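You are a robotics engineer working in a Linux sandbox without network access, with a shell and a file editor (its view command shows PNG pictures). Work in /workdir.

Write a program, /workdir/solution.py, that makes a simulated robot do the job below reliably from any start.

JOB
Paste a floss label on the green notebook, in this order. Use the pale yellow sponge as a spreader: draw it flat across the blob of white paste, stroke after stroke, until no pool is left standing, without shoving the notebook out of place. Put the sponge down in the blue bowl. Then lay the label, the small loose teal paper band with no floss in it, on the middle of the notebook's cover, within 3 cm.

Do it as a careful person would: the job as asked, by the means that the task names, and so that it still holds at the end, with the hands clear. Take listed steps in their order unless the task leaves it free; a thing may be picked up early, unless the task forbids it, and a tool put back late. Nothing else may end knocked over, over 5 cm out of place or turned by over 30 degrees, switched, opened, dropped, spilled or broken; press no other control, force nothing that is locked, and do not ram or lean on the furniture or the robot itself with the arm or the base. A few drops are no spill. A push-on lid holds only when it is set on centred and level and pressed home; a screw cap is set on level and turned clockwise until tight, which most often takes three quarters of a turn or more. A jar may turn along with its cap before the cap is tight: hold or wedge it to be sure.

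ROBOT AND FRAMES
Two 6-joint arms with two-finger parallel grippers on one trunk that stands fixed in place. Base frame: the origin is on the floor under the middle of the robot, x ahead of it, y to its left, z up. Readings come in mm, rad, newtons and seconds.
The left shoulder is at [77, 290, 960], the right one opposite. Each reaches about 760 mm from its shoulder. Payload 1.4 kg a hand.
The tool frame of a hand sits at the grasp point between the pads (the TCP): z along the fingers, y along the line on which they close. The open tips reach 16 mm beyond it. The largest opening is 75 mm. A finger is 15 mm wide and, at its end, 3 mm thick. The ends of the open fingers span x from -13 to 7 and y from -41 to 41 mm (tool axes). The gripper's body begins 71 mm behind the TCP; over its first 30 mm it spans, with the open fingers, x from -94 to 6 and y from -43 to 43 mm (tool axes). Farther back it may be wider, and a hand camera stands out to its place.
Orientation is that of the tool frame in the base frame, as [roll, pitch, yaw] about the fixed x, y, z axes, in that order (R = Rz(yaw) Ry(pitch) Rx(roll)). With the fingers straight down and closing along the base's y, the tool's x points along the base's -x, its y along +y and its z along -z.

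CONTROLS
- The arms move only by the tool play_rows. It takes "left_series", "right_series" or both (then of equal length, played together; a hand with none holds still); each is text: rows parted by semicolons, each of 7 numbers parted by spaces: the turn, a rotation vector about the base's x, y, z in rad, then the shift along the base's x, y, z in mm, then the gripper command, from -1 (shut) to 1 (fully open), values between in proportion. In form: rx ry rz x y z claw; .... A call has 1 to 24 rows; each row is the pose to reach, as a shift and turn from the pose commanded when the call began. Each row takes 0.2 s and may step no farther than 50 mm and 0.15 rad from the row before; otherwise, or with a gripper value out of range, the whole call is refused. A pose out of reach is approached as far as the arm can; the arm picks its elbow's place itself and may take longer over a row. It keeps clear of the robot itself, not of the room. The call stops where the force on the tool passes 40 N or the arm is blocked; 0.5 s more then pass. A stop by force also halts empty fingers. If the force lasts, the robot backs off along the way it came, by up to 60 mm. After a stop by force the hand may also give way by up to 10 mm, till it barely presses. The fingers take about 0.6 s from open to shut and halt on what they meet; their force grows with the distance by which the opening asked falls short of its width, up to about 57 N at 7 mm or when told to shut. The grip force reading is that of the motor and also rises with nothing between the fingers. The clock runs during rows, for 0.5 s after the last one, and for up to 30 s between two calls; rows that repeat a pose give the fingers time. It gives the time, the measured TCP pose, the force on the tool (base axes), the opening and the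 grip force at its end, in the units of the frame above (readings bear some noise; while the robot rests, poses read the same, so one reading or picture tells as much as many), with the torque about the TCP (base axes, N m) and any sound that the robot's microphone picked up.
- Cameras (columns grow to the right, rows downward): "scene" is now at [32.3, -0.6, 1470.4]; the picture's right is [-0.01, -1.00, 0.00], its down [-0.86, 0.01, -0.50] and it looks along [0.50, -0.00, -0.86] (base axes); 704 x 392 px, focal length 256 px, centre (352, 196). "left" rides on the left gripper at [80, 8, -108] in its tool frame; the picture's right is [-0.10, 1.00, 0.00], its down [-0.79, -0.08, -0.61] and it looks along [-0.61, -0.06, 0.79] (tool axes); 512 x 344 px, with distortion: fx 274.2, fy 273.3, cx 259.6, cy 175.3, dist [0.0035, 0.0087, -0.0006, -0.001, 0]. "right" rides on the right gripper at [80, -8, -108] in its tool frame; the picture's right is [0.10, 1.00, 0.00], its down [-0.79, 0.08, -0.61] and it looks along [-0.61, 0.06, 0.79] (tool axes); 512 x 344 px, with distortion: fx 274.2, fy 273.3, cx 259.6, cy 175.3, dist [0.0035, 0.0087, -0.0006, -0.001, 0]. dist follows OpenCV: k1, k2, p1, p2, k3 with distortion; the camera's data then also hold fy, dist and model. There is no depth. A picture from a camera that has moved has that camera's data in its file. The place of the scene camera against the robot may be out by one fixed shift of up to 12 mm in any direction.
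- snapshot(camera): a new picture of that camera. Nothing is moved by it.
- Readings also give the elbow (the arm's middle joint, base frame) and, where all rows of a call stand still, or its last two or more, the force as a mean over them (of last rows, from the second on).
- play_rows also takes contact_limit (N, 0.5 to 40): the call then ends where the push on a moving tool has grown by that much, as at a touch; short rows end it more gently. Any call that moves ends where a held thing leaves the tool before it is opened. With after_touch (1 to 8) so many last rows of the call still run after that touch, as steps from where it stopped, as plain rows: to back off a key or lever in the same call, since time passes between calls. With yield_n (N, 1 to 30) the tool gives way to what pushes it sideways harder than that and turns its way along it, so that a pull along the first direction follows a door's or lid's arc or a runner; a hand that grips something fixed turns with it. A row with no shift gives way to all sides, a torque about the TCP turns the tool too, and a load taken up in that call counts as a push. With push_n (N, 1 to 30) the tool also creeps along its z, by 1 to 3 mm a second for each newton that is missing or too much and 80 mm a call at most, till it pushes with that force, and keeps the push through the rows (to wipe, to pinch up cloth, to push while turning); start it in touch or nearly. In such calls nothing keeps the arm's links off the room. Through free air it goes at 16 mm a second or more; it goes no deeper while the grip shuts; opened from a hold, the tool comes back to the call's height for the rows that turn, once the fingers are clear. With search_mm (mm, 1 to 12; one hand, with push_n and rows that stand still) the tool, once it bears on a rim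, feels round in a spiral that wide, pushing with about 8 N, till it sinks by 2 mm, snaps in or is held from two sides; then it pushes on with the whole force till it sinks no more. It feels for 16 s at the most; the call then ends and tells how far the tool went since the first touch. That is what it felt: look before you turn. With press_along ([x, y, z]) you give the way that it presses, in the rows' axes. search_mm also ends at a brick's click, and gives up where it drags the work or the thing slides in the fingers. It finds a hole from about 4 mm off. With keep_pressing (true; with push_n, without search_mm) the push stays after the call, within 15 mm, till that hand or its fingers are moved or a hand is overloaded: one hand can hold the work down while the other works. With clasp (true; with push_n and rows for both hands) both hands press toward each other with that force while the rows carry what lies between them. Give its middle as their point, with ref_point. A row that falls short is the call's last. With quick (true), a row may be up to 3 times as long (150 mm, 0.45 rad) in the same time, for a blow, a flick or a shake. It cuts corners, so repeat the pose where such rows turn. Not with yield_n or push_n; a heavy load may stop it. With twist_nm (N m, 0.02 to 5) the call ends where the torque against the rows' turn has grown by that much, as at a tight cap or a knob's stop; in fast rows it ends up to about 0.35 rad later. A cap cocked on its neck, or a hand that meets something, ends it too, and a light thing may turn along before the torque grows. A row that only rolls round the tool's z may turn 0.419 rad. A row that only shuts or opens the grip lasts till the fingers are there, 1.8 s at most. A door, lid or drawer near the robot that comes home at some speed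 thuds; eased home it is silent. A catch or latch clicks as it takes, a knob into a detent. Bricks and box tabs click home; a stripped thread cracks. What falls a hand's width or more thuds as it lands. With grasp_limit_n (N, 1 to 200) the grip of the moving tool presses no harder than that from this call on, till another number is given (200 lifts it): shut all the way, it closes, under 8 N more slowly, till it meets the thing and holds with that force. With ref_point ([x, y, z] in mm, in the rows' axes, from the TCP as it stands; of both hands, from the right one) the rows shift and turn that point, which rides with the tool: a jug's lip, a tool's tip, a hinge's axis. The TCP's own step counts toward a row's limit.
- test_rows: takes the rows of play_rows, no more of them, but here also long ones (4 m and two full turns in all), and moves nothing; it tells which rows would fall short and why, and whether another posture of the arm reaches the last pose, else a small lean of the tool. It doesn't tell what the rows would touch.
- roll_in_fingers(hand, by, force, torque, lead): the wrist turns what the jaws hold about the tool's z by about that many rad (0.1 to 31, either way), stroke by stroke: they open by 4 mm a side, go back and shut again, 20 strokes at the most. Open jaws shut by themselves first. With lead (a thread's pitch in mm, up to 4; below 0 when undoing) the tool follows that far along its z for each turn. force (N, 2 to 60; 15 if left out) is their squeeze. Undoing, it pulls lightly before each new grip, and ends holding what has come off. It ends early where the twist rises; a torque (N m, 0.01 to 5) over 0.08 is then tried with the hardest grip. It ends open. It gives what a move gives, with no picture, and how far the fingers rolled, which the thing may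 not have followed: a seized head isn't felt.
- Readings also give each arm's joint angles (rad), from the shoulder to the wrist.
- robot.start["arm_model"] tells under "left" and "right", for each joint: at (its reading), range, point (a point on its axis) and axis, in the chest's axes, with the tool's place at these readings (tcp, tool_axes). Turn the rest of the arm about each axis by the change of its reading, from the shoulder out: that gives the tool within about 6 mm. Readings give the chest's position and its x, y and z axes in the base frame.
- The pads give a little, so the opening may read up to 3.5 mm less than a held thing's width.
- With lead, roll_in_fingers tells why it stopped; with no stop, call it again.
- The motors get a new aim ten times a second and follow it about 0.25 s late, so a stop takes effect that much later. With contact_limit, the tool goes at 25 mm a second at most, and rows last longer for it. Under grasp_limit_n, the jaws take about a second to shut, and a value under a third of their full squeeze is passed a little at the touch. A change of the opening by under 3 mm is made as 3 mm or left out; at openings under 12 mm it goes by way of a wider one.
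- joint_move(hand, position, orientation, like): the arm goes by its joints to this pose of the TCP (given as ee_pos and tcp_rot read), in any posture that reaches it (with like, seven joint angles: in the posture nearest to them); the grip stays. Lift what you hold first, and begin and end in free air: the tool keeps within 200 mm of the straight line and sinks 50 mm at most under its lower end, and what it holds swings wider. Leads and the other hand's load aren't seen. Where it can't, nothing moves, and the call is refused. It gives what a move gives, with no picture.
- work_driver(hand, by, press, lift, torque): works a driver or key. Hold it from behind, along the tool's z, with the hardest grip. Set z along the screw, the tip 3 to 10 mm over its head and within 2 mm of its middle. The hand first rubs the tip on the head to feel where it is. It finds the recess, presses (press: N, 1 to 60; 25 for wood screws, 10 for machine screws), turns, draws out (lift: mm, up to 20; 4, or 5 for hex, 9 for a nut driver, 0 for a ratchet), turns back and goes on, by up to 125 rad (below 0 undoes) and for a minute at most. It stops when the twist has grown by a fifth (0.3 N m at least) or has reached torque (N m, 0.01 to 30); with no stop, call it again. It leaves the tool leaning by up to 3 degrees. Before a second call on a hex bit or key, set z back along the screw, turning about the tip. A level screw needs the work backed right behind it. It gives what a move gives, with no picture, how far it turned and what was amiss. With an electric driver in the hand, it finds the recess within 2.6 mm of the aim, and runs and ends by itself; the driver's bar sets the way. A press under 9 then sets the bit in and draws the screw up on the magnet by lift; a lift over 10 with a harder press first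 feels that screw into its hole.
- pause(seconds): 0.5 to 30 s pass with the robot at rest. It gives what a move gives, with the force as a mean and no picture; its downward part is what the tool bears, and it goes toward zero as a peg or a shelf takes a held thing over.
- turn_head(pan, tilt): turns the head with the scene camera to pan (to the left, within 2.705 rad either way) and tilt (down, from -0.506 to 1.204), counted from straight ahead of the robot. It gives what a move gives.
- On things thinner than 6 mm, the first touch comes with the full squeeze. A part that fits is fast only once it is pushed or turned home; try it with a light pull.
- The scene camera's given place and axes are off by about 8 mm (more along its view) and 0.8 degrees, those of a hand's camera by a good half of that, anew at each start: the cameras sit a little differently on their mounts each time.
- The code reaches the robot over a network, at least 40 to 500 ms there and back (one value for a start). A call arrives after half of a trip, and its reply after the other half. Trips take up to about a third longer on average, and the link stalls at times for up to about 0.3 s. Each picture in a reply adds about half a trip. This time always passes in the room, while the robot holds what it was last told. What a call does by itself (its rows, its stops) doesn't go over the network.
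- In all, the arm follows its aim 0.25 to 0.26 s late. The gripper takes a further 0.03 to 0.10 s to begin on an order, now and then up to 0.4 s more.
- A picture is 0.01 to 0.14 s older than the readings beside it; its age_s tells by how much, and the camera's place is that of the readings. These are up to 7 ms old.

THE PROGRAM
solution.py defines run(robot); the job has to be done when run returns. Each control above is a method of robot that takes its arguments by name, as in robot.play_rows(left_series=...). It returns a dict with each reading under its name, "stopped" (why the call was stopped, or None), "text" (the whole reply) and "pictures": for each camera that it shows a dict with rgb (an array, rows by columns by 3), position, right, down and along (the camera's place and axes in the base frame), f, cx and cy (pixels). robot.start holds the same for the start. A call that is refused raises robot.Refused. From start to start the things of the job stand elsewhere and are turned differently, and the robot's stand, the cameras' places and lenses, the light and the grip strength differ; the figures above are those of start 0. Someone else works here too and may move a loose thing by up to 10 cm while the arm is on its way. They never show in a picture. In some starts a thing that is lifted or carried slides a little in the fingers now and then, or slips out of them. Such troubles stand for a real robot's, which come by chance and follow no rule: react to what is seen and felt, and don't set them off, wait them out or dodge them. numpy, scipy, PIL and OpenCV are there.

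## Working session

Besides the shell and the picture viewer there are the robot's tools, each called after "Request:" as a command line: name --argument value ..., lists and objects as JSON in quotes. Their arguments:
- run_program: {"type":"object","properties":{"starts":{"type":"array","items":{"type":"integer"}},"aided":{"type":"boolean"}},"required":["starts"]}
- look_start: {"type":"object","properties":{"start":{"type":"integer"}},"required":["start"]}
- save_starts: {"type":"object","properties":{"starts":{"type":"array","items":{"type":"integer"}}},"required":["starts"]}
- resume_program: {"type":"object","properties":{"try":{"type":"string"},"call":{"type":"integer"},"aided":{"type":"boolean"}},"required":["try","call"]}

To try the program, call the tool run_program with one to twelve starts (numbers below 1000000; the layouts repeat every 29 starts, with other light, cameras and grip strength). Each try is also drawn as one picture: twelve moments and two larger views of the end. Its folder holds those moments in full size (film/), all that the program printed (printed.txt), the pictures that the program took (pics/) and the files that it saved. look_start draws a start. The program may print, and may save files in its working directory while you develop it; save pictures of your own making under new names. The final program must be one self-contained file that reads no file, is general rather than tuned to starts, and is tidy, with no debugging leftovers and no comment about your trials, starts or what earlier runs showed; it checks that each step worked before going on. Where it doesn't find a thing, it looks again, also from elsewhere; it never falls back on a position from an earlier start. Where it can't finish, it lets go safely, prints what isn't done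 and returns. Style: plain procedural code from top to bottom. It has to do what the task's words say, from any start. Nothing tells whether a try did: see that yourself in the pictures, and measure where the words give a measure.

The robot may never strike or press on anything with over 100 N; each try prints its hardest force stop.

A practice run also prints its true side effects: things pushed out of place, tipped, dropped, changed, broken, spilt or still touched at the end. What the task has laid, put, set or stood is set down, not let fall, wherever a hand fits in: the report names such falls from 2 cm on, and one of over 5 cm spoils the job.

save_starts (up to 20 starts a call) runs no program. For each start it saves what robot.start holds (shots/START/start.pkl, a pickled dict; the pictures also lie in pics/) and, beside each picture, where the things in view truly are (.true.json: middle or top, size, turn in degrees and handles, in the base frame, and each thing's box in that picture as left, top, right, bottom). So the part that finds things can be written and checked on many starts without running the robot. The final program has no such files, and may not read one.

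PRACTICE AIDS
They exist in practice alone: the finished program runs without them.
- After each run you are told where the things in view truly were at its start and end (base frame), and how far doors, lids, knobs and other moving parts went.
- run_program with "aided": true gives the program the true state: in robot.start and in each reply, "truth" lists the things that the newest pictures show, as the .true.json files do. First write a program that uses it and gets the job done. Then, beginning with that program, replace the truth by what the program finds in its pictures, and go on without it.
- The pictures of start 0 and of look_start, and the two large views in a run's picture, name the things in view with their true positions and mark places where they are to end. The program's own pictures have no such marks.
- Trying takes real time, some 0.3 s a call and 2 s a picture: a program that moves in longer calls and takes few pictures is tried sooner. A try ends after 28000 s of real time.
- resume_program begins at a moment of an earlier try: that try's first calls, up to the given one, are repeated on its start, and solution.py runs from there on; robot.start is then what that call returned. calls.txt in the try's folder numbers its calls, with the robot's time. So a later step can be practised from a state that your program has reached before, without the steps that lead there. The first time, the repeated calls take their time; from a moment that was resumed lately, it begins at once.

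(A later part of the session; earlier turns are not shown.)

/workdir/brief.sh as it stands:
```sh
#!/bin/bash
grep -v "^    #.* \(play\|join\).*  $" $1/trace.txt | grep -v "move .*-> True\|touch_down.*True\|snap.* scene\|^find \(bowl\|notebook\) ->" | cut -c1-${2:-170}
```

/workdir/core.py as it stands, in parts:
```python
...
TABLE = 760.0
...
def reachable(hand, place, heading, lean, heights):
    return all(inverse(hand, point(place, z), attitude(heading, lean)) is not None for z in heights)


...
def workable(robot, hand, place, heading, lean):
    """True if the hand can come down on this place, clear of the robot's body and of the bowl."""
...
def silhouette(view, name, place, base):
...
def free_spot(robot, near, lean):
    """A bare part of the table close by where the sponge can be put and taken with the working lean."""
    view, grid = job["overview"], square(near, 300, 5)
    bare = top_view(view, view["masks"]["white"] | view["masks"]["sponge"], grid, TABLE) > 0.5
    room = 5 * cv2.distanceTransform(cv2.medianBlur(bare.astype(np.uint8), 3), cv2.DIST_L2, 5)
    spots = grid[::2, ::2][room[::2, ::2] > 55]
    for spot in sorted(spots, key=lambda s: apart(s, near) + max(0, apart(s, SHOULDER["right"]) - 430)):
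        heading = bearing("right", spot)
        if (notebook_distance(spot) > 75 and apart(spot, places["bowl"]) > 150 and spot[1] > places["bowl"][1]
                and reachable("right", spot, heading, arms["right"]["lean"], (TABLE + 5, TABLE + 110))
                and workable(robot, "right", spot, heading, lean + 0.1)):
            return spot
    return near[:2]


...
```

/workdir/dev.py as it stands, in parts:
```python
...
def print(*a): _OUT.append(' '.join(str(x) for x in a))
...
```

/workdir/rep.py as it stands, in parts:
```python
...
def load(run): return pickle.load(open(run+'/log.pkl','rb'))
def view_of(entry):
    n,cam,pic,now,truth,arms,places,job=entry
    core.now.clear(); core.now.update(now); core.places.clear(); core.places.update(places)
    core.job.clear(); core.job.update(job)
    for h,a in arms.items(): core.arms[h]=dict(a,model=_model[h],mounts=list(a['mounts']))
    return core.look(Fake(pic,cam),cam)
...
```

```bash
cd /workdir && ./brief.sh runs/019_start46 170 | head -70; cat dev.py; cat dev_drop.py
```

```text
find sponge -> [422 -133 2.59]  err [-0.74 -4.07] z774
find label -> [396 212 0.11]  err [0.67 1.16] z763
survey notebook bowl sponge -> True 
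  #7 snap1 right
find sponge [422 -133 2.59] 170 0 -> [427 -114 2.65]  err [4.04 15] z774
approach sponge -> True 
choose_grasp sponge [0.21 0.38 0.56 0.70 0.84] -> (-0.49, 0.21, 72) 
  #10 snap2 right
find sponge [427 -114 2.65] 130 35 -> [422 -116 2.63]  err [-1.11 13] z774
hover sponge [0.21 0.38 0.56 0.70 0.84] -> (-0.49, 0.21, 72) 
  #16 snap3 right
find sponge [422 -116 2.63] 50 50 -> [418 -117 2.62]  err [-5.49 12] z774
feel_beside sponge -0.49 0.21 72 -> [418 -117 2.62] 
take sponge [0.21 0.38 0.56 0.70 0.84] -> True  lift 3.6 mounts ([2.81 -3.24 -1.13], [1.87 -2.42 -1.00])
free_spot [418 -117 2.62] 0.70 -> [428 -117] 
set_down right [428 -117] 760.00 0.46 -> True 
choose_grasp sponge [0.70 0.80 0.91] -> (0.46, 0.70, 72) 
  #35 snap4 right
find sponge [428 -117 0.46] 130 35 -> [435 -112 0.30]  err [3.88 14] z774
choose_grasp sponge [0.70 0.80 0.91] -> (0.38, 0.70, 72) 
  #38 snap5 right
find sponge [435 -112 0.38] 130 35 -> [433 -112 0.45]  err [1.83 14] z774
hover sponge [0.70 0.80 0.91] -> (0.38, 0.70, 72) 
  #44 snap6 right
find sponge [433 -112 0.45] 50 50 -> [419 -118 0.46]  err [-12 8] z774
feel_beside sponge 0.38 0.70 72 -> [419 -118 0.46] 
take sponge [0.70 0.80 0.91] -> True  lift 9.6 mounts ([2.81 -3.24 -1.13], [1.87 -2.42 -1.00])
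fetch_sponge -> True 
STAGED DROP ('right', 'notebook') [612 -28 0.00]
      move right [584 5.16 841] [R] -> False  err [-2.20 -2.00 -4.90]
sight right notebook 809.00 ((-5, -74), (-50, -85)) -> None 
spread_paste -> False 
let_go right -> None 
find sponge -> [638 -28 1.00]  err [13 -5.01] z785
find label -> [396 212 3.24]  err [0.68 1.08] z763
survey notebook bowl sponge -> True 
  #60 snap8 right
find sponge [638 -28 1.00] 170 0 -> [667 5.15 1.14]  err [42 28] z785
approach sponge -> True 
choose_grasp sponge [0.21 0.38 0.56 0.70 0.84] -> None 
hover sponge [0.21 0.38 0.56 0.70 0.84] -> None 
take sponge [0.21 0.38 0.56 0.70 0.84] -> False  lift 9.6 mounts ([1.87 -2.42 -1.00], [2.64 -3.69 -1.32])
fetch_sponge -> False 
spread_paste -> False 
      move right [563 -61 925] [R] -> False  err [0.00 0.00 -35]
let_go right -> None 
find sponge -> [638 -28 0.99]  err [13 -5.03] z785
find label -> [396 212 3.24]  err [0.68 0.98] z763
survey notebook bowl sponge -> True 
  #68 snap10 right
find sponge [638 -28 0.99] 170 0 -> [681 13 1.23]  err [56 36] z785
approach sponge -> True 
choose_grasp sponge [0.21 0.38 0.56 0.70 0.84] -> None 
hover sponge [0.21 0.38 0.56 0.70 0.84] -> None 
take sponge [0.21 0.38 0.56 0.70 0.84] -> False  lift 9.6 mounts ([1.87 -2.42 -1.00], [2.64 -3.69 -1.32])
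fetch_sponge -> False 
spread_paste -> False 
      move right [565 -62 928] [R] -> False  err [0.00 0.00 -35]
let_go right -> None 
find sponge -> [638 -28 0.99]  err [13 -5.09] z785
find label -> [396 212 3.24]  err [0.68 0.98] z763
survey notebook bowl sponge -> True 
  #76 snap12 right
find sponge [638 -28 0.99] 170 0 -> [670 7 1.18]  err [45 30] z785
approach sponge -> True 
choose_grasp sponge [0.21 0.38 0.56 0.70 0.84] -> None 
hover sponge [0.21 0.38 0.56 0.70 0.84] -> None 
take sponge [0.21 0.38 0.56 0.70 0.84] -> False  lift 9.6 mounts ([2.64 -3.69 -1.32], [2.57 -3.07 -0.45])
fetch_sponge -> False 
spread_paste -> False 


# ======== development wrapper
import pickle as _pk, time as _tm, traceback as _tb
_LOG=[]; _TRUTH={}; _OUT=[]; _print=print
def print(*a): _OUT.append(' '.join(str(x) for x in a))
_NAMES={'dabbing sponge':'sponge','empty skein band':'label','pattern notebook':'notebook','water bowl':'bowl'}
def _f(v):
    if isinstance(v,dict): return '<>'
    if isinstance(v,np.ndarray): return '[R]' if v.ndim>1 else '['+' '.join('%.2f'%x if abs(x)<7 else '%.0f'%x for x in v)+']'
    if isinstance(v,(tuple,list)): return '('+', '.join(_f(x) for x in v)+')'
    if isinstance(v,(float,np.floating)): return '%.2f'%v
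    return str(v)
_N=[0]
class _Proxy:
    def __init__(s,r): s.r=r; s.start=r.start; s.Refused=r.Refused
    def __getattr__(s,n):
        def call(**kw):
            try: r=getattr(s.r,n)(**kw)
            except s.r.Refused as e:
                print('   REFUSED',n,e); raise
            _N[0]+=1
            if n=='test_rows' and 'short' in r['text']: print('   test',r['text'][:110])
            if n=='snapshot':
                _TRUTH.clear()
                for t in r.get('truth',[]):
                    if t['name'] in _NAMES and 'centre' in t: _TRUTH[_NAMES[t['name']]]=t
                _LOG.append((_N[0],kw['camera'],r['pictures'][kw['camera']],{k:v for k,v in now.items() if k not in('pictures','truth','arm_model')},dict(_TRUTH),{h:{k:(list(v) if k=='mounts' else v) for k,v in a.items() if k!='model'} for h,a in arms.items()},dict(places),{k:v for k,v in job.items() if k!='overview'}))
                print('  #%d snap%d %s'%(_N[0],len(_LOG)-1,kw['camera']))
            elif n in('play_rows','joint_move'):
                h=kw.get('hand') or ('left' if 'left_series' in kw else 'right')
                x=[k+':'+str(v) for k,v in r.items() if 'reach' in k or 'sound' in k or 'hear' in k]
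                print('    #%d %s t%.0f %s F%s gap %.1f/%.1f %s %s'%(_N[0],n[:4],r['t'],r[h+'_ee_pos'],r[h+'_wrist_force'],r[h+'_finger_gap'],r[h+'_gripper_force'],('STOPPED '+r['stopped']) if r['stopped'] else '',x or ''))
            return r
        return call
def _trace(n):
    f=globals()[n]
    def g(*a,**k):
        r=f(*a,**k); s=''
        if n=='find' and a[1] in _TRUTH and r is not None:
            t=_TRUTH[a[1]]; s=' err '+_f(r[:2]-t['centre'][:2])+' z%d'%t['centre'][2]
        if n=='find_paste' and r is not None:
            print('find_paste',len(r[0]),len(r[1]),_f(job['blob']),_f(job['blob_radius'])); return r
        if n=='move': s=' err '+_f(np.round(measured(a[1])[0]-a[2],1))
        if n=='take': s=' lift %.1f mounts %s'%(arms[HAND[a[1]]]['lift'],_f(arms[HAND[a[1]]]['mounts'][-2:]))
        print(('      ' if n=='move' else '')+n,*[_f(x) for x in a if not isinstance(x,(_Proxy,dict))],'->',_f(r),s)
        return r
    globals()[n]=g
for _n in 'find move touch_down hover feel_beside take choose_grasp set_down let_go free_spot fetch_sponge find_paste stroke spread_paste stow_sponge lay_label survey approach sight locate_label'.split(): _trace(_n)
_run=run
def run(robot):
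    try: _run(_Proxy(robot))
    finally:
        _pk.dump(_LOG,open('log.pkl','wb')); open('trace.txt','w').write('\n'.join(_OUT)+'\n')
        _print(' | '.join([l[:70] for l in _OUT if (l.endswith('-> False ') or '-> False  lift' in l or 'STOPPED' in l or l.startswith(('Done','Not done','free_spot')))][:14]), 'strokes',job.get('strokes'))

_rng=[None]; _done=set(); _sight=sight
def sight(robot,hand,name,z,viewpoints):
    if _rng[0] is None: _rng[0]=np.random.default_rng(int(abs(robot.start['left_ee_pos'][0]*1000+robot.start['right_ee_pos'][1]*10)))
    key=(hand,name)
    if key not in _done and (key!=('right','notebook') or job['strokes']>=int(_rng[0].integers(2))):
        _done.add(key)
        place=places[name]; heading=bearing(hand,place)
        eye=point(place,0)+turn([0,0,heading])[:,:2]@viewpoints[0]
        if name=='notebook':
            d=eye-point(place,0); d/=np.linalg.norm(d)
            want=_rng[0].uniform(-12,18)
            eye=min((point(place,0)+d*r for r in range(40,170,2)),key=lambda p:abs(notebook_distance(p)-want))
        carry(robot,hand,eye,z,heading)
        print('STAGED DROP',key,_f(eye))
        robot.play_rows(**{hand+'_series':'0 0 0 0 0 0 0.9;0 0 0 0 0 0 0.9'})
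    return _sight(robot,hand,name,z,viewpoints)
```

```bash
cd /workdir && cat rep.py | head -50; python rep.py runs/019_start46 7 8 10; grep -n "snap8" -B8 -A6 runs/019_start46/trace.txt
```

```text
"""offline replay helpers"""
import pickle, numpy as np, cv2, importlib, sys
import core
from PIL import Image
class Fake:
    def __init__(s,pic,cam): s.pic=pic; s.cam=cam
    def snapshot(s,camera): return {'pictures':{camera:s.pic}}
_model=pickle.load(open('shots/0/start.pkl','rb'))['arm_model']
def load(run): return pickle.load(open(run+'/log.pkl','rb'))
def view_of(entry):
    n,cam,pic,now,truth,arms,places,job=entry
    core.now.clear(); core.now.update(now); core.places.clear(); core.places.update(places)
    core.job.clear(); core.job.update(job)
    for h,a in arms.items(): core.arms[h]=dict(a,model=_model[h],mounts=list(a['mounts']))
    return core.look(Fake(pic,cam),cam)
COL={'dark':(40,40,40),'sponge':(255,230,0),'notebook':(0,160,0),'label':(0,255,255),'bowl':(0,0,255),'white':(255,255,255)}
def maskimg(view):
    im=np.full(view['masks']['dark'].shape+(3,),(255,0,255),np.uint8)//2
    for k,c in COL.items():
        if k in view['masks']: im[view['masks'][k]]=c
    return im
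if __name__=='__main__':
    L=load(sys.argv[1]); rows=[]
    for i in map(int,sys.argv[2:]):
        v=view_of(L[i]); r=np.hstack([np.array(L[i][2]['rgb'],np.uint8),maskimg(v)]); rows.append(r)
    w=max(r.shape[1] for r in rows)
    Image.fromarray(np.vstack([np.pad(r,((0,0),(0,w-r.shape[1]),(0,0))) for r in rows])).save('/tmp/a.png')
100-  #57 snap7 scene
101-find notebook -> [543 48 1.57]  err [2.70 -1.60] z766
102-find bowl -> [511 -340 2.21] 
103-find sponge -> [638 -28 1.00]  err [13 -5.01] z785
104-find label -> [396 212 3.24]  err [0.68 1.08] z763
105-survey notebook bowl sponge -> True 
106-    #58 join t62 [567.8, -57.6, 901.5] F[-11.7, -5.3, -2.3] gap 62.4/0.1  
107-    #59 play t64 [564.5, -60.9, 894.5] F[-13.8, -7.1, -2.9] gap 75.0/0.1  
108:  #60 snap8 right
109-find sponge [638 -28 1.00] 170 0 -> [667 5.15 1.14]  err [42 28] z785
110-approach sponge -> True 
111-choose_grasp sponge [0.21 0.38 0.56 0.70 0.84] -> None 
112-hover sponge [0.21 0.38 0.56 0.70 0.84] -> None 
113-take sponge [0.21 0.38 0.56 0.70 0.84] -> False  lift 9.6 mounts ([1.87 -2.42 -1.00], [2.64 -3.69 -1.32])
114-fetch_sponge -> False 
```

View /tmp/a.png

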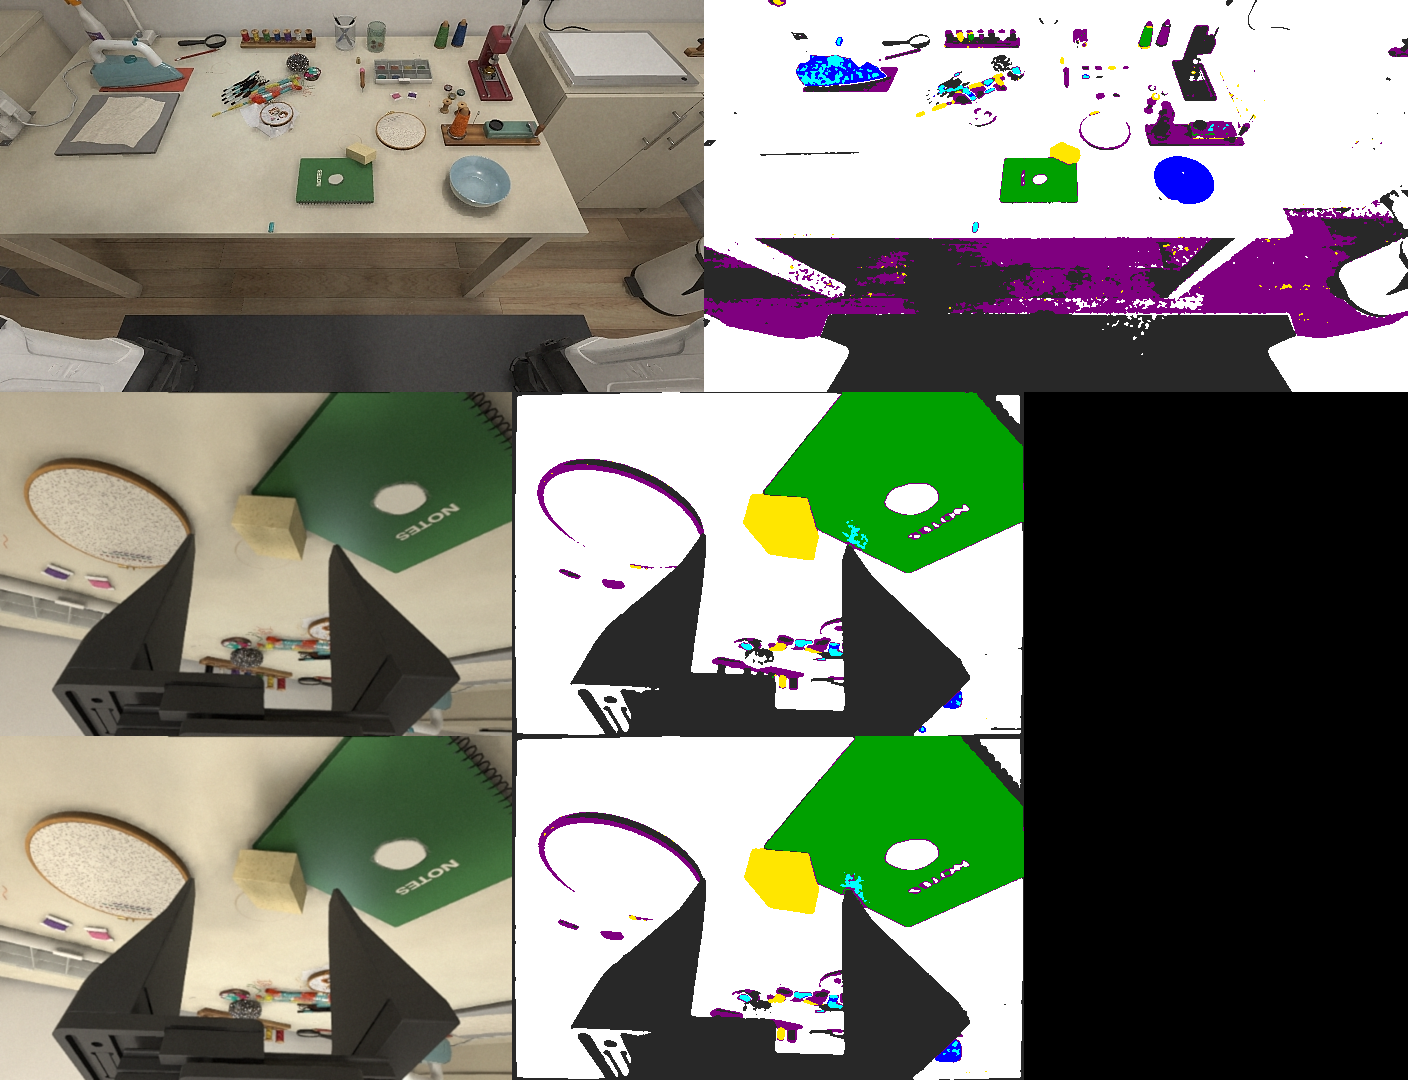

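```bash
cd /workdir && cat > /tmp/t1.py <<'E'
import sys; sys.path.insert(0,'/workdir')
import rep, core, numpy as np
from scipy.optimize import minimize
L=rep.load('runs/019_start46')
for i in (7,8,10,12):
    v=rep.view_of(L[i]); t=L[i][4]['sponge']
    print(i,L[i][1],t['centre'],t.get('size'),t.get('turn'))
    mask=v['masks']['sponge']; hidden=v['masks']['dark']&~mask
    w=np.where(mask,1,np.where(hidden,0,-1)).astype(np.float32)/255
    for base in (760,766,773,780,790):
        f=lambda p:-float(np.vdot(core.silhouette(v,'sponge',p,base),w))
        best=min((minimize(f,s,method='Nelder-Mead',options={'initial_simplex':np.array(s)+np.vstack([np.zeros(3),np.diag([12,12,.25])]),'maxfev':200}) for s in [[640,-20,y] for y in (0,.5,1,1.5,2,2.5)]),key=lambda r:r.fun)
        print('   ',base,np.round(best.x,2),round(best.fun))
E
python /tmp/t1.py
```

```text
7 scene [625.0, -23.0, 785.0] None None
    760 [638.57 -27.81   0.99] -398
    766 [633.56 -27.05   1.  ] -398
    773 [627.86 -26.59   1.  ] -399
    780 [621.2  -26.25   0.98] -399
    790 [612.92 -25.52   4.1 ] -398
8 right [625.0, -23.0, 785.0] None None
    760 [666.52   5.12   1.14] -3025
    766 [660.37   2.21   1.09] -3131
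    773 [652.41  -1.93   1.02] -3234
    780 [644.48  -6.18   0.96] -3298
    790 [632.93 -11.86   0.88] -3265
10 right [625.0, -23.0, 785.0] None None
    760 [680.76  12.99   1.23] -2775
    766 [674.63   9.68   1.17] -2900
    773 [666.13   5.52   1.09] -3038
    780 [657.82   0.9    1.02] -3147
    790 [645.49  -5.66   0.93] -3234
12 right [625.0, -23.0, 785.0] None None
    760 [670.73   7.72   1.17] -2953
    766 [663.68   3.64   1.11] -3064
    773 [ 6.5595e+02 -2.4000e-01  1.0500e+00] -3171
    780 [647.67  -4.66   0.98] -3239
    790 [635.14 -11.02   0.89] -3228
```

```bash
cd /workdir && cp core.py core_v5.py && python - <<'E'
s=open('core.py').read()
s=s.replace('''                and workable(robot, "right", spot, heading, lean + 0.1)):
            return spot''','''                and workable(robot, "right", spot - [25, 0], heading, lean + 0.1)
                and reachable("right", spot, heading, lean, (TABLE + 5, TABLE + 85))):
            return spot''')
open('core.py','w').write(s)
E
diff core.py core_v5.py; cat core.py dev.py > solution.py; python -c "import ast;ast.parse(open('solution.py').read())"
```

```text
663,664c663
<                 and workable(robot, "right", spot - [25, 0], heading, lean + 0.1)
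<                 and reachable("right", spot, heading, lean, (TABLE + 5, TABLE + 85))):
---
>                 and workable(robot, "right", spot, heading, lean + 0.1)):
```

Request:
run_program --starts '[58,59,60,61,62,63,64,65,66,67,68,69]'

```text
start 58: the program ran to its end; ended at 120 s after 101 calls; force stops 0; side effects: none; picture: runs/020_start58/film.png
truly, at the start (base frame, mm): dabbing sponge middle [485.0, -141.0, 774.0]; water bowl top [563.0, -369.0, 765.0], turned 86.0 degrees; empty skein band middle [451.0, 246.0, 763.0], turned 25.0 degrees; pattern notebook middle [540.0, 50.0, 766.0], turned 0.0 degrees; water bowl middle [563.0, -369.0, 788.0], turned 86.0 degrees
truly, at the end (base frame, mm): dabbing sponge middle [565.0, -370.0, 779.0]; water bowl top [563.0, -369.0, 765.0], turned 86.0 degrees; empty skein band middle [542.0, 47.0, 776.0], turned 47.0 degrees; pattern notebook middle [540.0, 50.0, 766.0], turned 0.0 degrees
truly, parts that move: winder chuck turns from 0 (shut) to 360 (open) degrees: 0 at the start, 0 to 0 on the way, 0 at the end; winder crank turns from 0 (shut) to 360 (open) degrees: 0 at the start, 0 to 0 on the way, 0 at the end; practice hoop screw turns from -360 (shut) to 0 (open) degrees: 0 at the start, 0 to 0 on the way, 0 at the end; hoop thumb screw turns from -360 (shut) to 360 (open) degrees: -0 at the start, -0 to -0 on the way, -0 at the end
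Done: the paste is spread, the sponge is in the bowl and the label is  strokes 3

start 59: the program ran to its end; ended at 143 s after 105 calls; force stops 0; side effects: none; picture: runs/020_start59/film.png
truly, at the start (base frame, mm): dabbing sponge middle [432.0, -203.0, 774.0]; water bowl top [514.0, -400.0, 765.0], turned -155.0 degrees; empty skein band middle [432.0, 453.0, 763.0], turned 115.0 degrees; pattern notebook middle [497.0, 63.0, 766.0], turned -97.0 degrees; water bowl middle [514.0, -400.0, 788.0], turned -155.0 degrees; floss cone middle [665.0, -320.0, 824.0], turned -90.0 degrees
truly, at the end (base frame, mm): dabbing sponge middle [520.0, -402.0, 779.0]; water bowl top [514.0, -400.0, 765.0], turned -155.0 degrees; empty skein band middle [491.0, 54.0, 776.0], turned 45.0 degrees; pattern notebook middle [497.0, 63.0, 766.0], turned -97.0 degrees
truly, parts that move: winder chuck turns from 0 (shut) to 360 (open) degrees: 0 at the start, 0 to 0 on the way, 0 at the end; winder crank turns from 0 (shut) to 360 (open) degrees: 0 at the start, 0 to 0 on the way, 0 at the end; hoop thumb screw turns from -360 (shut) to 360 (open) degrees: -0 at the start, -0 to -0 on the way, -0 at the end
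Done: the paste is spread, the sponge is in the bowl and the label is  strokes 3

start 60: the program ran to its end; ended at 200 s after 158 calls; force stops 1, the hardest at 40 N; side effects: none; picture: runs/020_start60/film.png
truly, at the start (base frame, mm): dabbing sponge middle [412.0, -122.0, 774.0]; empty skein band middle [419.0, 325.0, 763.0], turned 45.0 degrees; pattern notebook middle [540.0, 50.0, 766.0], turned 0.0 degrees; water bowl middle [588.0, -386.0, 788.0], turned -98.0 degrees; floss cone middle [715.0, -320.0, 824.0], turned -90.0 degrees; practice hoop middle [740.0, -148.0, 765.0], turned -70.0 degrees
truly, at the end (base frame, mm): dabbing sponge middle [594.0, -388.0, 779.0]; water bowl top [588.0, -386.0, 765.0], turned -98.0 degrees; empty skein band middle [553.0, 49.0, 776.0], turned 43.0 degrees; pattern notebook middle [540.0, 51.0, 766.0], turned 0.0 degrees
truly, parts that move: winder chuck turns from 0 (shut) to 360 (open) degrees: 0 at the start, 0 to 0 on the way, 0 at the end; winder crank turns from 0 (shut) to 360 (open) degrees: 0 at the start, 0 to 0 on the way, 0 at the end; hoop thumb screw turns from -360 (shut) to 360 (open) degrees: -0 at the start, -0 to -0 on the way, -0 at the end
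free_spot [409 -121 1.08] 0.70 -> [429 -121]  |     #41 play t50 [428.8, -120.7, 785.6] F[-0.6, -0.6, 0.6] gap 71.8/0. | take sponge [0.70 0.80 0.91] -> False  lift 1.2 mounts ([4.63 2.48 -6. | fetch_sponge -> False  | spread_paste -> False  | Done: the paste is spread, the sponge is in the bowl and the label is  strokes 3

start 61: the program ran to its end; ended at 158 s after 128 calls; force stops 0; side effects: none; picture: runs/020_start61/film.png
truly, at the start (base frame, mm): dabbing sponge middle [465.0, -183.0, 774.0]; water bowl top [494.0, -438.0, 765.0], turned -54.0 degrees; empty skein band middle [503.0, 347.0, 763.0], turned 106.0 degrees; pattern notebook middle [481.0, -8.0, 766.0], turned 175.0 degrees; water bowl middle [494.0, -438.0, 788.0], turned -54.0 degrees; winder crank middle [634.0, -580.0, 823.0], turned to 0.0 degrees (shut 0.0, open 360.0)
truly, at the end (base frame, mm): dabbing sponge middle [496.0, -438.0, 779.0]; water bowl top [494.0, -438.0, 765.0], turned -54.0 degrees; empty skein band middle [485.0, -13.0, 776.0], turned 30.0 degrees; pattern notebook middle [481.0, -8.0, 766.0], turned 175.0 degrees; water bowl middle [494.0, -438.0, 788.0], turned -54.0 degrees
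truly, parts that move: winder crank turns from 0 (shut) to 360 (open) degrees: 0 at the start, 0 to 0 on the way, 0 at the end; winder chuck turns from 0 (shut) to 360 (open) degrees: 0 at the start, 0 to 0 on the way, 0 at the end; hoop thumb screw turns from -360 (shut) to 360 (open) degrees: -0 at the start, -0 to -0 on the way, -0 at the end
free_spot [464 -183 2.23] 0.61 -> [464 -193]  | Done: the paste is spread, the sponge is in the bowl and the label is  strokes 3

start 62: the program ran to its end; ended at 127 s after 109 calls; force stops 0; side effects: none; picture: runs/020_start62/film.png
truly, at the start (base frame, mm): dabbing sponge middle [394.0, -89.0, 774.0]; water bowl top [400.0, -322.0, 765.0], turned 159.0 degrees; empty skein band middle [531.0, 306.0, 763.0], turned 179.0 degrees; pattern notebook middle [440.0, 100.0, 766.0], turned 0.0 degrees; water bowl middle [400.0, -322.0, 788.0], turned 159.0 degrees; floss cone middle [615.0, -270.0, 824.0], turned -90.0 degrees; practice hoop middle [640.0, -98.0, 765.0], turned -70.0 degrees; winder chuck middle [615.0, -380.0, 806.0], turned to 0.0 degrees (shut 0.0, open 360.0)
truly, at the end (base frame, mm): dabbing sponge middle [406.0, -324.0, 779.0]; water bowl top [400.0, -322.0, 765.0], turned 159.0 degrees; empty skein band middle [432.0, 100.0, 776.0], turned -139.0 degrees; pattern notebook middle [440.0, 100.0, 766.0], turned 0.0 degrees; water bowl middle [400.0, -322.0, 788.0], turned 159.0 degrees
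truly, parts that move: winder chuck turns from 0 (shut) to 360 (open) degrees: 0 at the start, 0 to 0 on the way, 0 at the end; winder crank turns from 0 (shut) to 360 (open) degrees: 0 at the start, 0 to 0 on the way, 0 at the end; hoop thumb screw turns from -360 (shut) to 360 (open) degrees: -0 at the start, -0 to -0 on the way, -0 at the end
Done: the paste is spread, the sponge is in the bowl and the label is  strokes 3

start 63: the program ran to its end; ended at 139 s after 106 calls; force stops 0; side effects: none; picture: runs/020_start63/film.png
truly, at the start (base frame, mm): dabbing sponge middle [380.0, -185.0, 774.0]; water bowl top [446.0, -373.0, 765.0], turned -50.0 degrees; empty skein band middle [381.0, 227.0, 763.0], turned 103.0 degrees; pattern notebook middle [471.0, 3.0, 766.0], turned 172.0 degrees; water bowl middle [446.0, -373.0, 788.0], turned -50.0 degrees; floss cone middle [665.0, -370.0, 824.0], turned -90.0 degrees; practice hoop middle [690.0, -198.0, 765.0], turned -70.0 degrees
truly, at the end (base frame, mm): dabbing sponge middle [452.0, -375.0, 779.0]; water bowl top [446.0, -373.0, 765.0], turned -50.0 degrees; empty skein band middle [471.0, -1.0, 776.0], turned 35.0 degrees; pattern notebook middle [471.0, 3.0, 766.0], turned 172.0 degrees; water bowl middle [446.0, -373.0, 788.0], turned -50.0 degrees
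truly, parts that move: winder chuck turns from 0 (shut) to 360 (open) degrees: 0 at the start, 0 to 0 on the way, 0 at the end; practice hoop screw turns from -360 (shut) to 0 (open) degrees: 0 at the start, 0 to 0 on the way, 0 at the end; winder crank turns from 0 (shut) to 360 (open) degrees: 0 at the start, 0 to 0 on the way, 0 at the end; hoop thumb screw turns from -360 (shut) to 360 (open) degrees: -0 at the start, -0 to -0 on the way, -0 at the end
Done: the paste is spread, the sponge is in the bowl and the label is  strokes 3

start 64: the program ran to its end; ended at 163 s after 113 calls; force stops 0; side effects: none; picture: runs/020_start64/film.png
truly, at the start (base frame, mm): dabbing sponge middle [498.0, -110.0, 774.0]; water bowl top [449.0, -322.0, 765.0], turned -107.0 degrees; empty skein band middle [400.0, 214.0, 763.0], turned 21.0 degrees; pattern notebook middle [540.0, 45.0, 766.0], turned 2.0 degrees; water bowl middle [449.0, -322.0, 788.0], turned -107.0 degrees; floss cone middle [715.0, -320.0, 824.0], turned -90.0 degrees; practice hoop middle [740.0, -148.0, 765.0], turned -70.0 degrees
truly, at the end (base frame, mm): dabbing sponge middle [456.0, -323.0, 779.0]; water bowl top [449.0, -322.0, 765.0], turned -107.0 degrees; empty skein band middle [535.0, 42.0, 776.0], turned 43.0 degrees; pattern notebook middle [540.0, 45.0, 766.0], turned 2.0 degrees; water bowl middle [449.0, -322.0, 788.0], turned -107.0 degrees
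truly, parts that move: winder chuck turns from 0 (shut) to 360 (open) degrees: 0 at the start, 0 to 0 on the way, 0 at the end; winder crank turns from 0 (shut) to 360 (open) degrees: 0 at the start, 0 to 0 on the way, 0 at the end
Done: the paste is spread, the sponge is in the bowl and the label is  strokes 3

start 65: the program ran to its end; ended at 213 s after 153 calls; force stops 0; side effects: none; picture: runs/020_start65/film.png
truly, at the start (base frame, mm): dabbing sponge middle [414.0, -132.0, 774.0]; water bowl top [467.0, -386.0, 765.0], turned 32.0 degrees; empty skein band middle [406.0, 193.0, 763.0], turned 41.0 degrees; pattern notebook middle [440.0, 50.0, 766.0], turned 0.0 degrees; water bowl middle [467.0, -386.0, 788.0], turned 32.0 degrees; floss cone middle [615.0, -320.0, 824.0], turned -90.0 degrees; practice hoop middle [640.0, -148.0, 765.0], turned -70.0 degrees
truly, at the end (base frame, mm): dabbing sponge middle [474.0, -387.0, 779.0]; water bowl top [467.0, -386.0, 765.0], turned 32.0 degrees; empty skein band middle [448.0, 49.0, 776.0], turned 39.0 degrees; pattern notebook middle [440.0, 50.0, 766.0], turned 0.0 degrees; water bowl middle [467.0, -386.0, 788.0], turned 32.0 degrees
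truly, parts that move: winder chuck turns from 0 (shut) to 360 (open) degrees: 0 at the start, 0 to 0 on the way, 0 at the end; winder crank turns from 0 (shut) to 360 (open) degrees: 0 at the start, 0 to 0 on the way, 0 at the end; hoop thumb screw turns from -360 (shut) to 360 (open) degrees: -0 at the start, -0 to -0 on the way, -0 at the end
free_spot [409 -130 1.48] 0.61 -> [409 -130]  | Done: the paste is spread, the sponge is in the bowl and the label is  strokes 5

start 66: the program ran to its end; ended at 208 s after 167 calls; force stops 0; side effects: none; picture: runs/020_start66/film.png
truly, at the start (base frame, mm): dabbing sponge middle [382.0, -104.0, 774.0]; water bowl top [362.0, -363.0, 765.0], turned -52.0 degrees; empty skein band middle [304.0, 411.0, 763.0], turned 60.0 degrees; pattern notebook middle [440.0, 50.0, 766.0], turned 0.0 degrees; water bowl middle [362.0, -363.0, 788.0], turned -52.0 degrees
truly, at the end (base frame, mm): dabbing sponge middle [368.0, -367.0, 779.0]; water bowl top [362.0, -363.0, 765.0], turned -52.0 degrees; empty skein band middle [436.0, 46.0, 776.0], turned 33.0 degrees; pattern notebook middle [440.0, 49.0, 766.0], turned 0.0 degrees; water bowl middle [362.0, -363.0, 788.0], turned -52.0 degrees
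truly, parts that move: winder chuck turns from 0 (shut) to 360 (open) degrees: 0 at the start, 0 to 0 on the way, 0 at the end; winder crank turns from 0 (shut) to 360 (open) degrees: 0 at the start, 0 to 0 on the way, 0 at the end
free_spot [378 -102 3.02] 0.61 -> [378 -132]  | take label [0.26 0.44 0.61 0.79] -> False  lift -0.5 mounts ([4.30 -2. | lay_label -> False  | Done: the paste is spread, the sponge is in the bowl and the label is  strokes 3

start 67: the program ran to its end; ended at 128 s after 113 calls; force stops 0; side effects: none; picture: runs/020_start67/film.png
truly, at the start (base frame, mm): dabbing sponge middle [367.0, -119.0, 774.0]; water bowl top [428.0, -388.0, 765.0], turned 7.0 degrees; empty skein band middle [465.0, 315.0, 763.0], turned 10.0 degrees; pattern notebook middle [490.0, 50.0, 766.0], turned 0.0 degrees; water bowl middle [428.0, -388.0, 788.0], turned 7.0 degrees
truly, at the end (base frame, mm): dabbing sponge middle [373.0, -128.0, 774.0]; water bowl top [428.0, -388.0, 765.0], turned 7.0 degrees; empty skein band middle [465.0, 315.0, 763.0], turned 10.0 degrees; pattern notebook middle [490.0, 50.0, 766.0], turned 0.0 degrees; water bowl middle [428.0, -388.0, 788.0], turned 7.0 degrees
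truly, parts that move: winder chuck turns from 0 (shut) to 360 (open) degrees: 0 at the start, 0 to 0 on the way, 0 at the end
approach sponge -> False  | fetch_sponge -> False  | spread_paste -> False  | approach sponge -> False  | fetch_sponge -> False  | spread_paste -> False  | take sponge [0.21 0.38 0.56 0.70 0.84] -> False  lift -0.4 mounts ([1. | fetch_sponge -> False  | spread_paste -> False  | free_spot [364 -117 2.36] 0.61 -> [374 -127]  | take sponge [0.61 0.72 0.82] -> False  lift -1.0 mounts ([1.34 -3.86 5 | fetch_sponge -> False  | spread_paste -> False  | take sponge [0.61 0.72 0.82] -> False  lift -1.0 mounts ([1.34 -3.86 5 strokes 0

start 68: the program ran to its end; ended at 180 s after 141 calls; force stops 0; side effects: none; picture: runs/020_start68/film.png
truly, at the start (base frame, mm): dabbing sponge middle [351.0, -219.0, 774.0]; water bowl top [354.0, -407.0, 765.0], turned 153.0 degrees; empty skein band middle [504.0, 179.0, 763.0], turned -95.0 degrees; pattern notebook middle [440.0, 0.0, 766.0], turned 0.0 degrees; water bowl middle [354.0, -407.0, 788.0], turned 153.0 degrees; floss cone middle [615.0, -370.0, 824.0], turned -90.0 degrees; practice hoop middle [640.0, -198.0, 765.0], turned -70.0 degrees; winder chuck middle [615.0, -480.0, 806.0], turned to 0.0 degrees (shut 0.0, open 360.0)
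truly, at the end (base frame, mm): dabbing sponge middle [360.0, -410.0, 779.0]; water bowl top [354.0, -407.0, 765.0], turned 153.0 degrees; empty skein band middle [434.0, -5.0, 776.0], turned -147.0 degrees; pattern notebook middle [440.0, 0.0, 766.0], turned 0.0 degrees; water bowl middle [354.0, -407.0, 788.0], turned 153.0 degrees
truly, parts that move: winder chuck turns from 0 (shut) to 360 (open) degrees: 0 at the start, 0 to 0 on the way, 0 at the end; winder crank turns from 0 (shut) to 360 (open) degrees: 0 at the start, 0 to 0 on the way, 0 at the end; practice hoop screw turns from -360 (shut) to 0 (open) degrees: 0 at the start, 0 to 0 on the way, 0 at the end; hoop thumb screw turns from -360 (shut) to 360 (open) degrees: -0 at the start, -0 to -0 on the way, -0 at the end
free_spot [347 -218 2.71] 0.61 -> [357 -218]  | Done: the paste is spread, the sponge is in the bowl and the label is  strokes 3

start 69: the program ran to its end; ended at 145 s after 111 calls; force stops 0; side effects: none; picture: runs/020_start69/film.png
truly, at the start (base frame, mm): dabbing sponge middle [317.0, -200.0, 774.0]; water bowl top [407.0, -394.0, 765.0], turned 141.0 degrees; empty skein band middle [299.0, 224.0, 763.0], turned -141.0 degrees; pattern notebook middle [440.0, 50.0, 766.0], turned 0.0 degrees; water bowl middle [407.0, -394.0, 788.0], turned 141.0 degrees; floss cone middle [615.0, -320.0, 824.0], turned -90.0 degrees; practice hoop middle [640.0, -148.0, 765.0], turned -70.0 degrees; winder chuck middle [615.0, -430.0, 806.0], turned to 0.0 degrees (shut 0.0, open 360.0); winder crank middle [584.0, -530.0, 823.0], turned to 0.0 degrees (shut 0.0, open 360.0)
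truly, at the end (base frame, mm): dabbing sponge middle [414.0, -396.0, 779.0]; water bowl top [407.0, -394.0, 765.0], turned 141.0 degrees; empty skein band middle [450.0, 52.0, 776.0], turned -144.0 degrees; pattern notebook middle [440.0, 50.0, 766.0], turned 0.0 degrees; water bowl middle [407.0, -394.0, 788.0], turned 141.0 degrees
truly, parts that move: winder chuck turns from 0 (shut) to 360 (open) degrees: 0 at the start, 0 to 0 on the way, 0 at the end; winder crank turns from 0 (shut) to 360 (open) degrees: 0 at the start, 0 to 0 on the way, 0 at the end; hoop thumb screw turns from -360 (shut) to 360 (open) degrees: -0 at the start, -0 to -0 on the way, -0 at the end
Done: the paste is spread, the sponge is in the bowl and the label is  strokes 3
```

```bash
cd /workdir && ./brief.sh runs/020_start67 170 | head -120
```

```text
find sponge -> [379 -128 2.24] 
find label -> [489 313 0.63] 
survey notebook bowl sponge -> True 
  #7 snap1 right
find sponge [379 -128 2.24] 170 0 -> None 
approach sponge -> False 
fetch_sponge -> False 
spread_paste -> False 
let_go right -> None 
find sponge -> [379 -127 2.24] 
find label -> [489 313 0.62] 
survey notebook bowl sponge -> True 
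  #15 snap3 right
find sponge [379 -127 2.24] 170 0 -> None 
approach sponge -> False 
fetch_sponge -> False 
spread_paste -> False 
let_go right -> None 
find sponge -> [379 -128 2.26] 
find label -> [489 313 0.67] 
survey notebook bowl sponge -> True 
  #23 snap5 right
find sponge [379 -128 2.26] 170 0 -> [366 -113 2.36] 
approach sponge -> True 
choose_grasp sponge [0.21 0.38 0.56 0.70 0.84] -> (-0.78, 0.21, 72) 
  #26 snap6 right
find sponge [366 -113 2.36] 130 35 -> [369 -120 2.36] 
hover sponge [0.21 0.38 0.56 0.70 0.84] -> (-0.78, 0.21, 72) 
  #33 snap7 right
find sponge [369 -120 2.36] 50 50 -> None 
feel_beside sponge -0.78 0.21 72 -> None 
take sponge [0.21 0.38 0.56 0.70 0.84] -> False  lift -0.4 mounts ([1.34 -3.86 5.70])
fetch_sponge -> False 
spread_paste -> False 
let_go right -> None 
find sponge -> [378 -128 2.28] 
find label -> [489 313 0.62] 
survey notebook bowl sponge -> True 
  #42 snap9 right
find sponge [378 -128 2.28] 170 0 -> [362 -117 2.34] 
approach sponge -> True 
choose_grasp sponge [0.21 0.38 0.56 0.70 0.84] -> (-0.80, 0.21, 72) 
  #45 snap10 right
find sponge [362 -117 2.34] 130 35 -> [365 -116 2.37] 
hover sponge [0.21 0.38 0.56 0.70 0.84] -> (-0.80, 0.21, 72) 
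  #52 snap11 right
find sponge [365 -116 2.37] 50 50 -> [364 -117 2.36] 
feel_beside sponge -0.80 0.21 72 -> [364 -117 2.36] 
take sponge [0.21 0.38 0.56 0.70 0.84] -> True  lift -0.3 mounts ([1.34 -3.86 5.70], [1.16 -3.94 5.17])
free_spot [364 -117 2.36] 0.61 -> [374 -127] 
set_down right [374 -127] 760.00 0.50 -> True 
choose_grasp sponge [0.61 0.72 0.82] -> (0.50, 0.61, 72) 
  #75 snap12 right
find sponge [374 -127 0.50] 130 35 -> [371 -128 0.52] 
hover sponge [0.61 0.72 0.82] -> (0.50, 0.61, 72) 
  #82 snap13 right
find sponge [371 -128 0.52] 50 50 -> None 
feel_beside sponge 0.50 0.61 72 -> None 
take sponge [0.61 0.72 0.82] -> False  lift -1.0 mounts ([1.34 -3.86 5.70], [1.16 -3.94 5.17])
fetch_sponge -> False 
spread_paste -> False 
let_go right -> None 
find sponge -> [383 -139 0.49] 
find label -> [489 313 0.58] 
survey notebook bowl sponge -> True 
  #91 snap15 right
find sponge [383 -139 0.49] 170 0 -> [369 -126 0.47] 
approach sponge -> True 
choose_grasp sponge [0.61 0.72 0.82] -> (0.47, 0.61, 72) 
  #95 snap16 right
find sponge [369 -126 0.47] 130 35 -> None 
hover sponge [0.61 0.72 0.82] -> None 
take sponge [0.61 0.72 0.82] -> False  lift -1.0 mounts ([1.34 -3.86 5.70], [1.16 -3.94 5.17])
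fetch_sponge -> False 
spread_paste -> False 
let_go right -> None 
find sponge -> [384 -138 0.51] 
find label -> [489 313 0.67] 
survey notebook bowl sponge -> True 
  #104 snap18 right
find sponge [384 -138 0.51] 170 0 -> [370 -126 0.48] 
approach sponge -> True 
choose_grasp sponge [0.61 0.72 0.82] -> (0.48, 0.61, 72) 
  #108 snap19 right
find sponge [370 -126 0.48] 130 35 -> None 
hover sponge [0.61 0.72 0.82] -> None 
take sponge [0.61 0.72 0.82] -> False  lift -1.0 mounts ([1.34 -3.86 5.70], [1.16 -3.94 5.17])
fetch_sponge -> False 
spread_paste -> False 
let_go right -> None 
Not done: spreading the paste; putting the sponge in the bowl; laying the label on the notebook.
```

```bash
cd /workdir && sed -n 1,110p runs/020_start60/trace.txt | cut -c1-260
```

```text
    #1 join t2 [132.8, 561.9, 959.2] F[2.0, 0.5, -0.6] gap 74.9/0.1  
    #2 join t4 [132.6, -561.6, 958.9] F[1.9, -4.4, 1.9] gap 74.9/0.0  
  #4 snap0 scene
find notebook -> [560 42 1.57] 
find bowl -> [607 -405 0.04] 
find sponge -> [430 -136 1.06] 
find label -> [435 324 1.16] 
survey notebook bowl sponge -> True 
    #5 join t8 [389.0, -154.5, 892.5] F[-4.3, -2.9, -0.7] gap 74.9/0.1  
    #6 play t9 [388.8, -153.8, 892.2] F[-2.7, -0.7, -0.7] gap 74.9/0.1  
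  #7 snap1 right
find sponge [430 -136 1.06] 170 0 -> [415 -116 1.10] 
approach sponge -> True 
choose_grasp sponge [0.21 0.38 0.56 0.70 0.84] -> (1.10, 0.21, 72) 
    #9 play t12 [415.8, -118.4, 828.2] F[-3.2, -2.0, -0.4] gap 74.9/0.1  
      move right [413 -120 829] [R] -> True  err [2.70 1.90 -0.90]
  #10 snap2 right
find sponge [415 -116 1.10] 130 35 -> [410 -117 1.08] 
hover sponge [0.21 0.38 0.56 0.70 0.84] -> (1.10, 0.21, 72) 
    #11 play t14 [407.7, -120.6, 816.1] F[1.8, 0.6, -0.9] gap 72.2/0.1  
      move right [408 -121 817] [R] -> True  err [-0.30 0.60 -1.00]
    #12 play t15 [407.3, -122.0, 782.7] F[0.3, 0.0, 1.5] gap 72.2/0.1  
      move right [408 -121 784] [R] -> True  err [-0.70 -0.80 -1.40]
    #13 play t16 [407.3, -121.6, 780.0] F[-0.1, -0.3, 1.7] gap 72.2/0.1  
    #14 play t17 [407.1, -122.2, 778.8] F[-0.8, 0.4, 3.7] gap 72.2/0.0  
    #15 play t19 [407.3, -122.5, 778.4] F[-0.6, 0.2, 5.7] gap 71.8/0.0  
    #16 play t20 [407.3, -122.5, 778.3] F[-0.6, 0.8, 7.1] gap 71.8/0.1  
touch_down right -> True 
  #17 snap3 right
find sponge [410 -117 1.08] 50 50 -> [409 -121 1.08] 
feel_beside sponge 1.10 0.21 72 -> [409 -121 1.08] 
    #18 play t21 [403.7, -125.3, 783.8] F[1.6, 0.8, -4.3] gap 72.2/0.1  
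      move right [407 -123 786] [R] -> True  err [-3.50 -1.90 -2.50]
    #19 play t25 [406.2, -123.6, 787.6] F[0.9, 0.7, -0.1] gap 37.4/4.2  
    #20 play t26 [406.2, -123.6, 787.7] F[1.3, 0.8, 0.6] gap 37.4/3.8  
    #21 play t27 [404.9, -123.7, 822.2] F[0.2, 0.2, -2.2] gap 37.4/3.1  
      move right [406 -124 823] [R] -> True  err [-1.30 -0.10 -0.50]
take sponge [0.21 0.38 0.56 0.70 0.84] -> True  lift 1.2 mounts ([4.63 2.48 -6.61])
free_spot [409 -121 1.08] 0.70 -> [429 -121] 
    #23 play t29 [426.1, -121.9, 822.7] F[-1.4, -0.3, -0.5] gap 37.4/3.6  
      move right [424 -123 823] [R] -> True  err [2.00 1.40 0.00]
    #24 play t31 [421.9, -124.6, 790.5] F[-3.1, -0.8, 0.8] gap 37.4/3.2  
      move right [424 -123 795] [R] -> True  err [-2.20 -1.30 -4.20]
    #25 play t32 [422.5, -123.8, 789.1] F[-0.7, -1.1, 2.0] gap 37.4/3.5  
    #26 play t33 [423.0, -123.3, 787.4] F[-0.4, -0.3, 2.8] gap 37.4/4.2  
    #27 play t34 [423.1, -123.9, 786.0] F[-0.9, -0.3, 2.0] gap 37.4/3.8  
    #28 play t36 [423.0, -123.3, 785.1] F[-1.9, -0.8, 4.5] gap 37.4/4.1  
    #29 play t37 [423.4, -123.5, 783.8] F[-2.4, 0.0, 4.6] gap 37.4/4.3  
    #30 play t38 [423.6, -123.1, 782.4] F[-0.9, 0.3, 5.9] gap 37.4/4.3  
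    #31 play t39 [423.6, -122.5, 781.5] F[-1.1, -0.5, 5.8] gap 37.8/4.7  
    #32 play t40 [423.9, -123.1, 780.7] F[-1.8, -1.0, 7.7] gap 37.8/4.0  
touch_down right -> True 
    #33 play t41 [423.2, -123.1, 783.0] F[-1.2, -0.3, 2.1] gap 37.8/3.9  
    #34 play t43 [423.1, -123.0, 783.4] F[-1.7, -0.3, 0.6] gap 61.6/0.1  
    #35 play t44 [423.3, -122.5, 819.6] F[4.6, 3.1, -1.7] gap 61.6/0.0  
      move right [423 -123 818] [R] -> True  err [0.20 0.50 1.20]
set_down right [429 -121] 760.00 0.45 -> True 
choose_grasp sponge [0.70 0.80 0.91] -> (0.45, 0.70, 72) 
    #38 play t47 [424.5, -123.5, 829.7] F[3.7, 1.6, -1.8] gap 61.6/0.2  
      move right [424 -123 830] [R] -> True  err [0.40 -0.20 -0.30]
  #39 snap4 right
find sponge [429 -121 0.45] 130 35 -> [435 -119 0.44] 
hover sponge [0.70 0.80 0.91] -> (0.45, 0.70, 72) 
    #40 play t48 [429.5, -120.7, 817.0] F[-1.6, -0.1, 1.3] gap 71.8/0.0  
      move right [430 -122 818] [R] -> True  err [-0.70 0.90 -1.00]
    #41 play t50 [428.8, -120.7, 785.6] F[-0.6, -0.6, 0.6] gap 71.8/0.0 STOPPED stopped in row 4 (right hand): the force on the tool passed its limit at 40 N (the readings are from after the stop); the commanded pose is now the measured one 
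      move right [430 -122 785] [R] -> False  err [-1.40 0.90 0.60]
feel_beside sponge 0.45 0.70 72 -> None 
take sponge [0.70 0.80 0.91] -> False  lift 1.2 mounts ([4.63 2.48 -6.61])
fetch_sponge -> False 
spread_paste -> False 
    #42 play t51 [428.7, -120.7, 785.6] F[-0.7, 0.9, -0.3] gap 71.8/0.0  
    #43 play t52 [428.7, -120.7, 785.6] F[-0.1, 0.0, -0.2] gap 71.8/0.1  
    #44 play t54 [429.6, -120.2, 821.5] F[0.3, 0.7, -2.5] gap 71.8/0.1  
      move right [429 -121 821] [R] -> True  err [0.90 0.50 0.90]
let_go right -> None 
    #45 play t56 [430.1, -119.4, 901.6] F[1.6, 0.4, -1.7] gap 71.8/0.0  
      move right [430 -120 900] [R] -> True  err [0.50 0.80 1.60]
    #46 join t58 [131.3, -559.0, 955.1] F[0.6, -1.4, -2.5] gap 71.8/0.2  
  #47 snap5 scene
find notebook -> [560 41 1.57] 
find bowl -> [608 -405 0.31] 
find sponge -> [449 -139 0.50] 
find label -> [435 325 1.13] 
survey notebook bowl sponge -> True 
    #48 join t60 [406.4, -156.5, 891.4] F[-5.7, -2.2, -0.9] gap 71.8/0.1  
    #49 play t62 [406.0, -155.7, 891.5] F[-3.6, -1.4, -0.5] gap 74.9/0.0  
  #50 snap6 right
find sponge [449 -139 0.50] 170 0 -> [433 -119 0.36] 
approach sponge -> True 
choose_grasp sponge [0.70 0.80 0.91] -> (0.36, 0.70, 72) 
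    #53 play t64 [429.9, -121.5, 834.6] F[0.3, 0.2, 2.0] gap 74.9/0.0  
      move right [428 -121 830] [R] -> True  err [1.40 -0.60 4.60]
  #54 snap7 right
find sponge [433 -119 0.36] 130 35 -> [428 -121 0.40] 
hover sponge [0.70 0.80 0.91] -> (0.36, 0.70, 72) 
    #55 play t66 [421.9, -124.0, 814.1] F[0.8, -0.2, 2.1] gap 71.8/0.0  
      move right [424 -122 818] [R] -> True  err [-1.80 -1.50 -3.90]
    #56 play t67 [421.5, -123.8, 785.0] F[-1.7, -0.6, 6.3] gap 71.4/0.0  
      move right [424 -122 785] [R] -> True  err [-2.20 -1.30 0.00]
    #57 play t68 [421.5, -123.9, 784.7] F[-2.7, -1.7, 9.6] gap 71.4/0.1  
    #58 play t70 [421.4, -123.7, 784.5] F[-3.5, -3.3, 11.6] gap 71.4/0.0  
    #59 play t71 [421.3, -123.5, 783.9] F[-5.9, -4.9, 14.3] gap 71.4/0.1  
touch_down right -> True 
  #60 snap8 right
find sponge [428 -121 0.40] 50 50 -> [420 -122 0.44] 
feel_beside sponge 0.36 0.70 72 -> [420 -122 0.44] 
    #61 play t72 [418.1, -123.5, 789.2] F[3.2, 1.9, -3.2] gap 71.8/0.0  
      move right [420 -123 792] [R] -> True  err [-1.60 -0.40 -2.70]
    #62 play t76 [417.0, -123.7, 789.9] F[1.5, 0.8, 0.3] gap 37.4/3.5  
```

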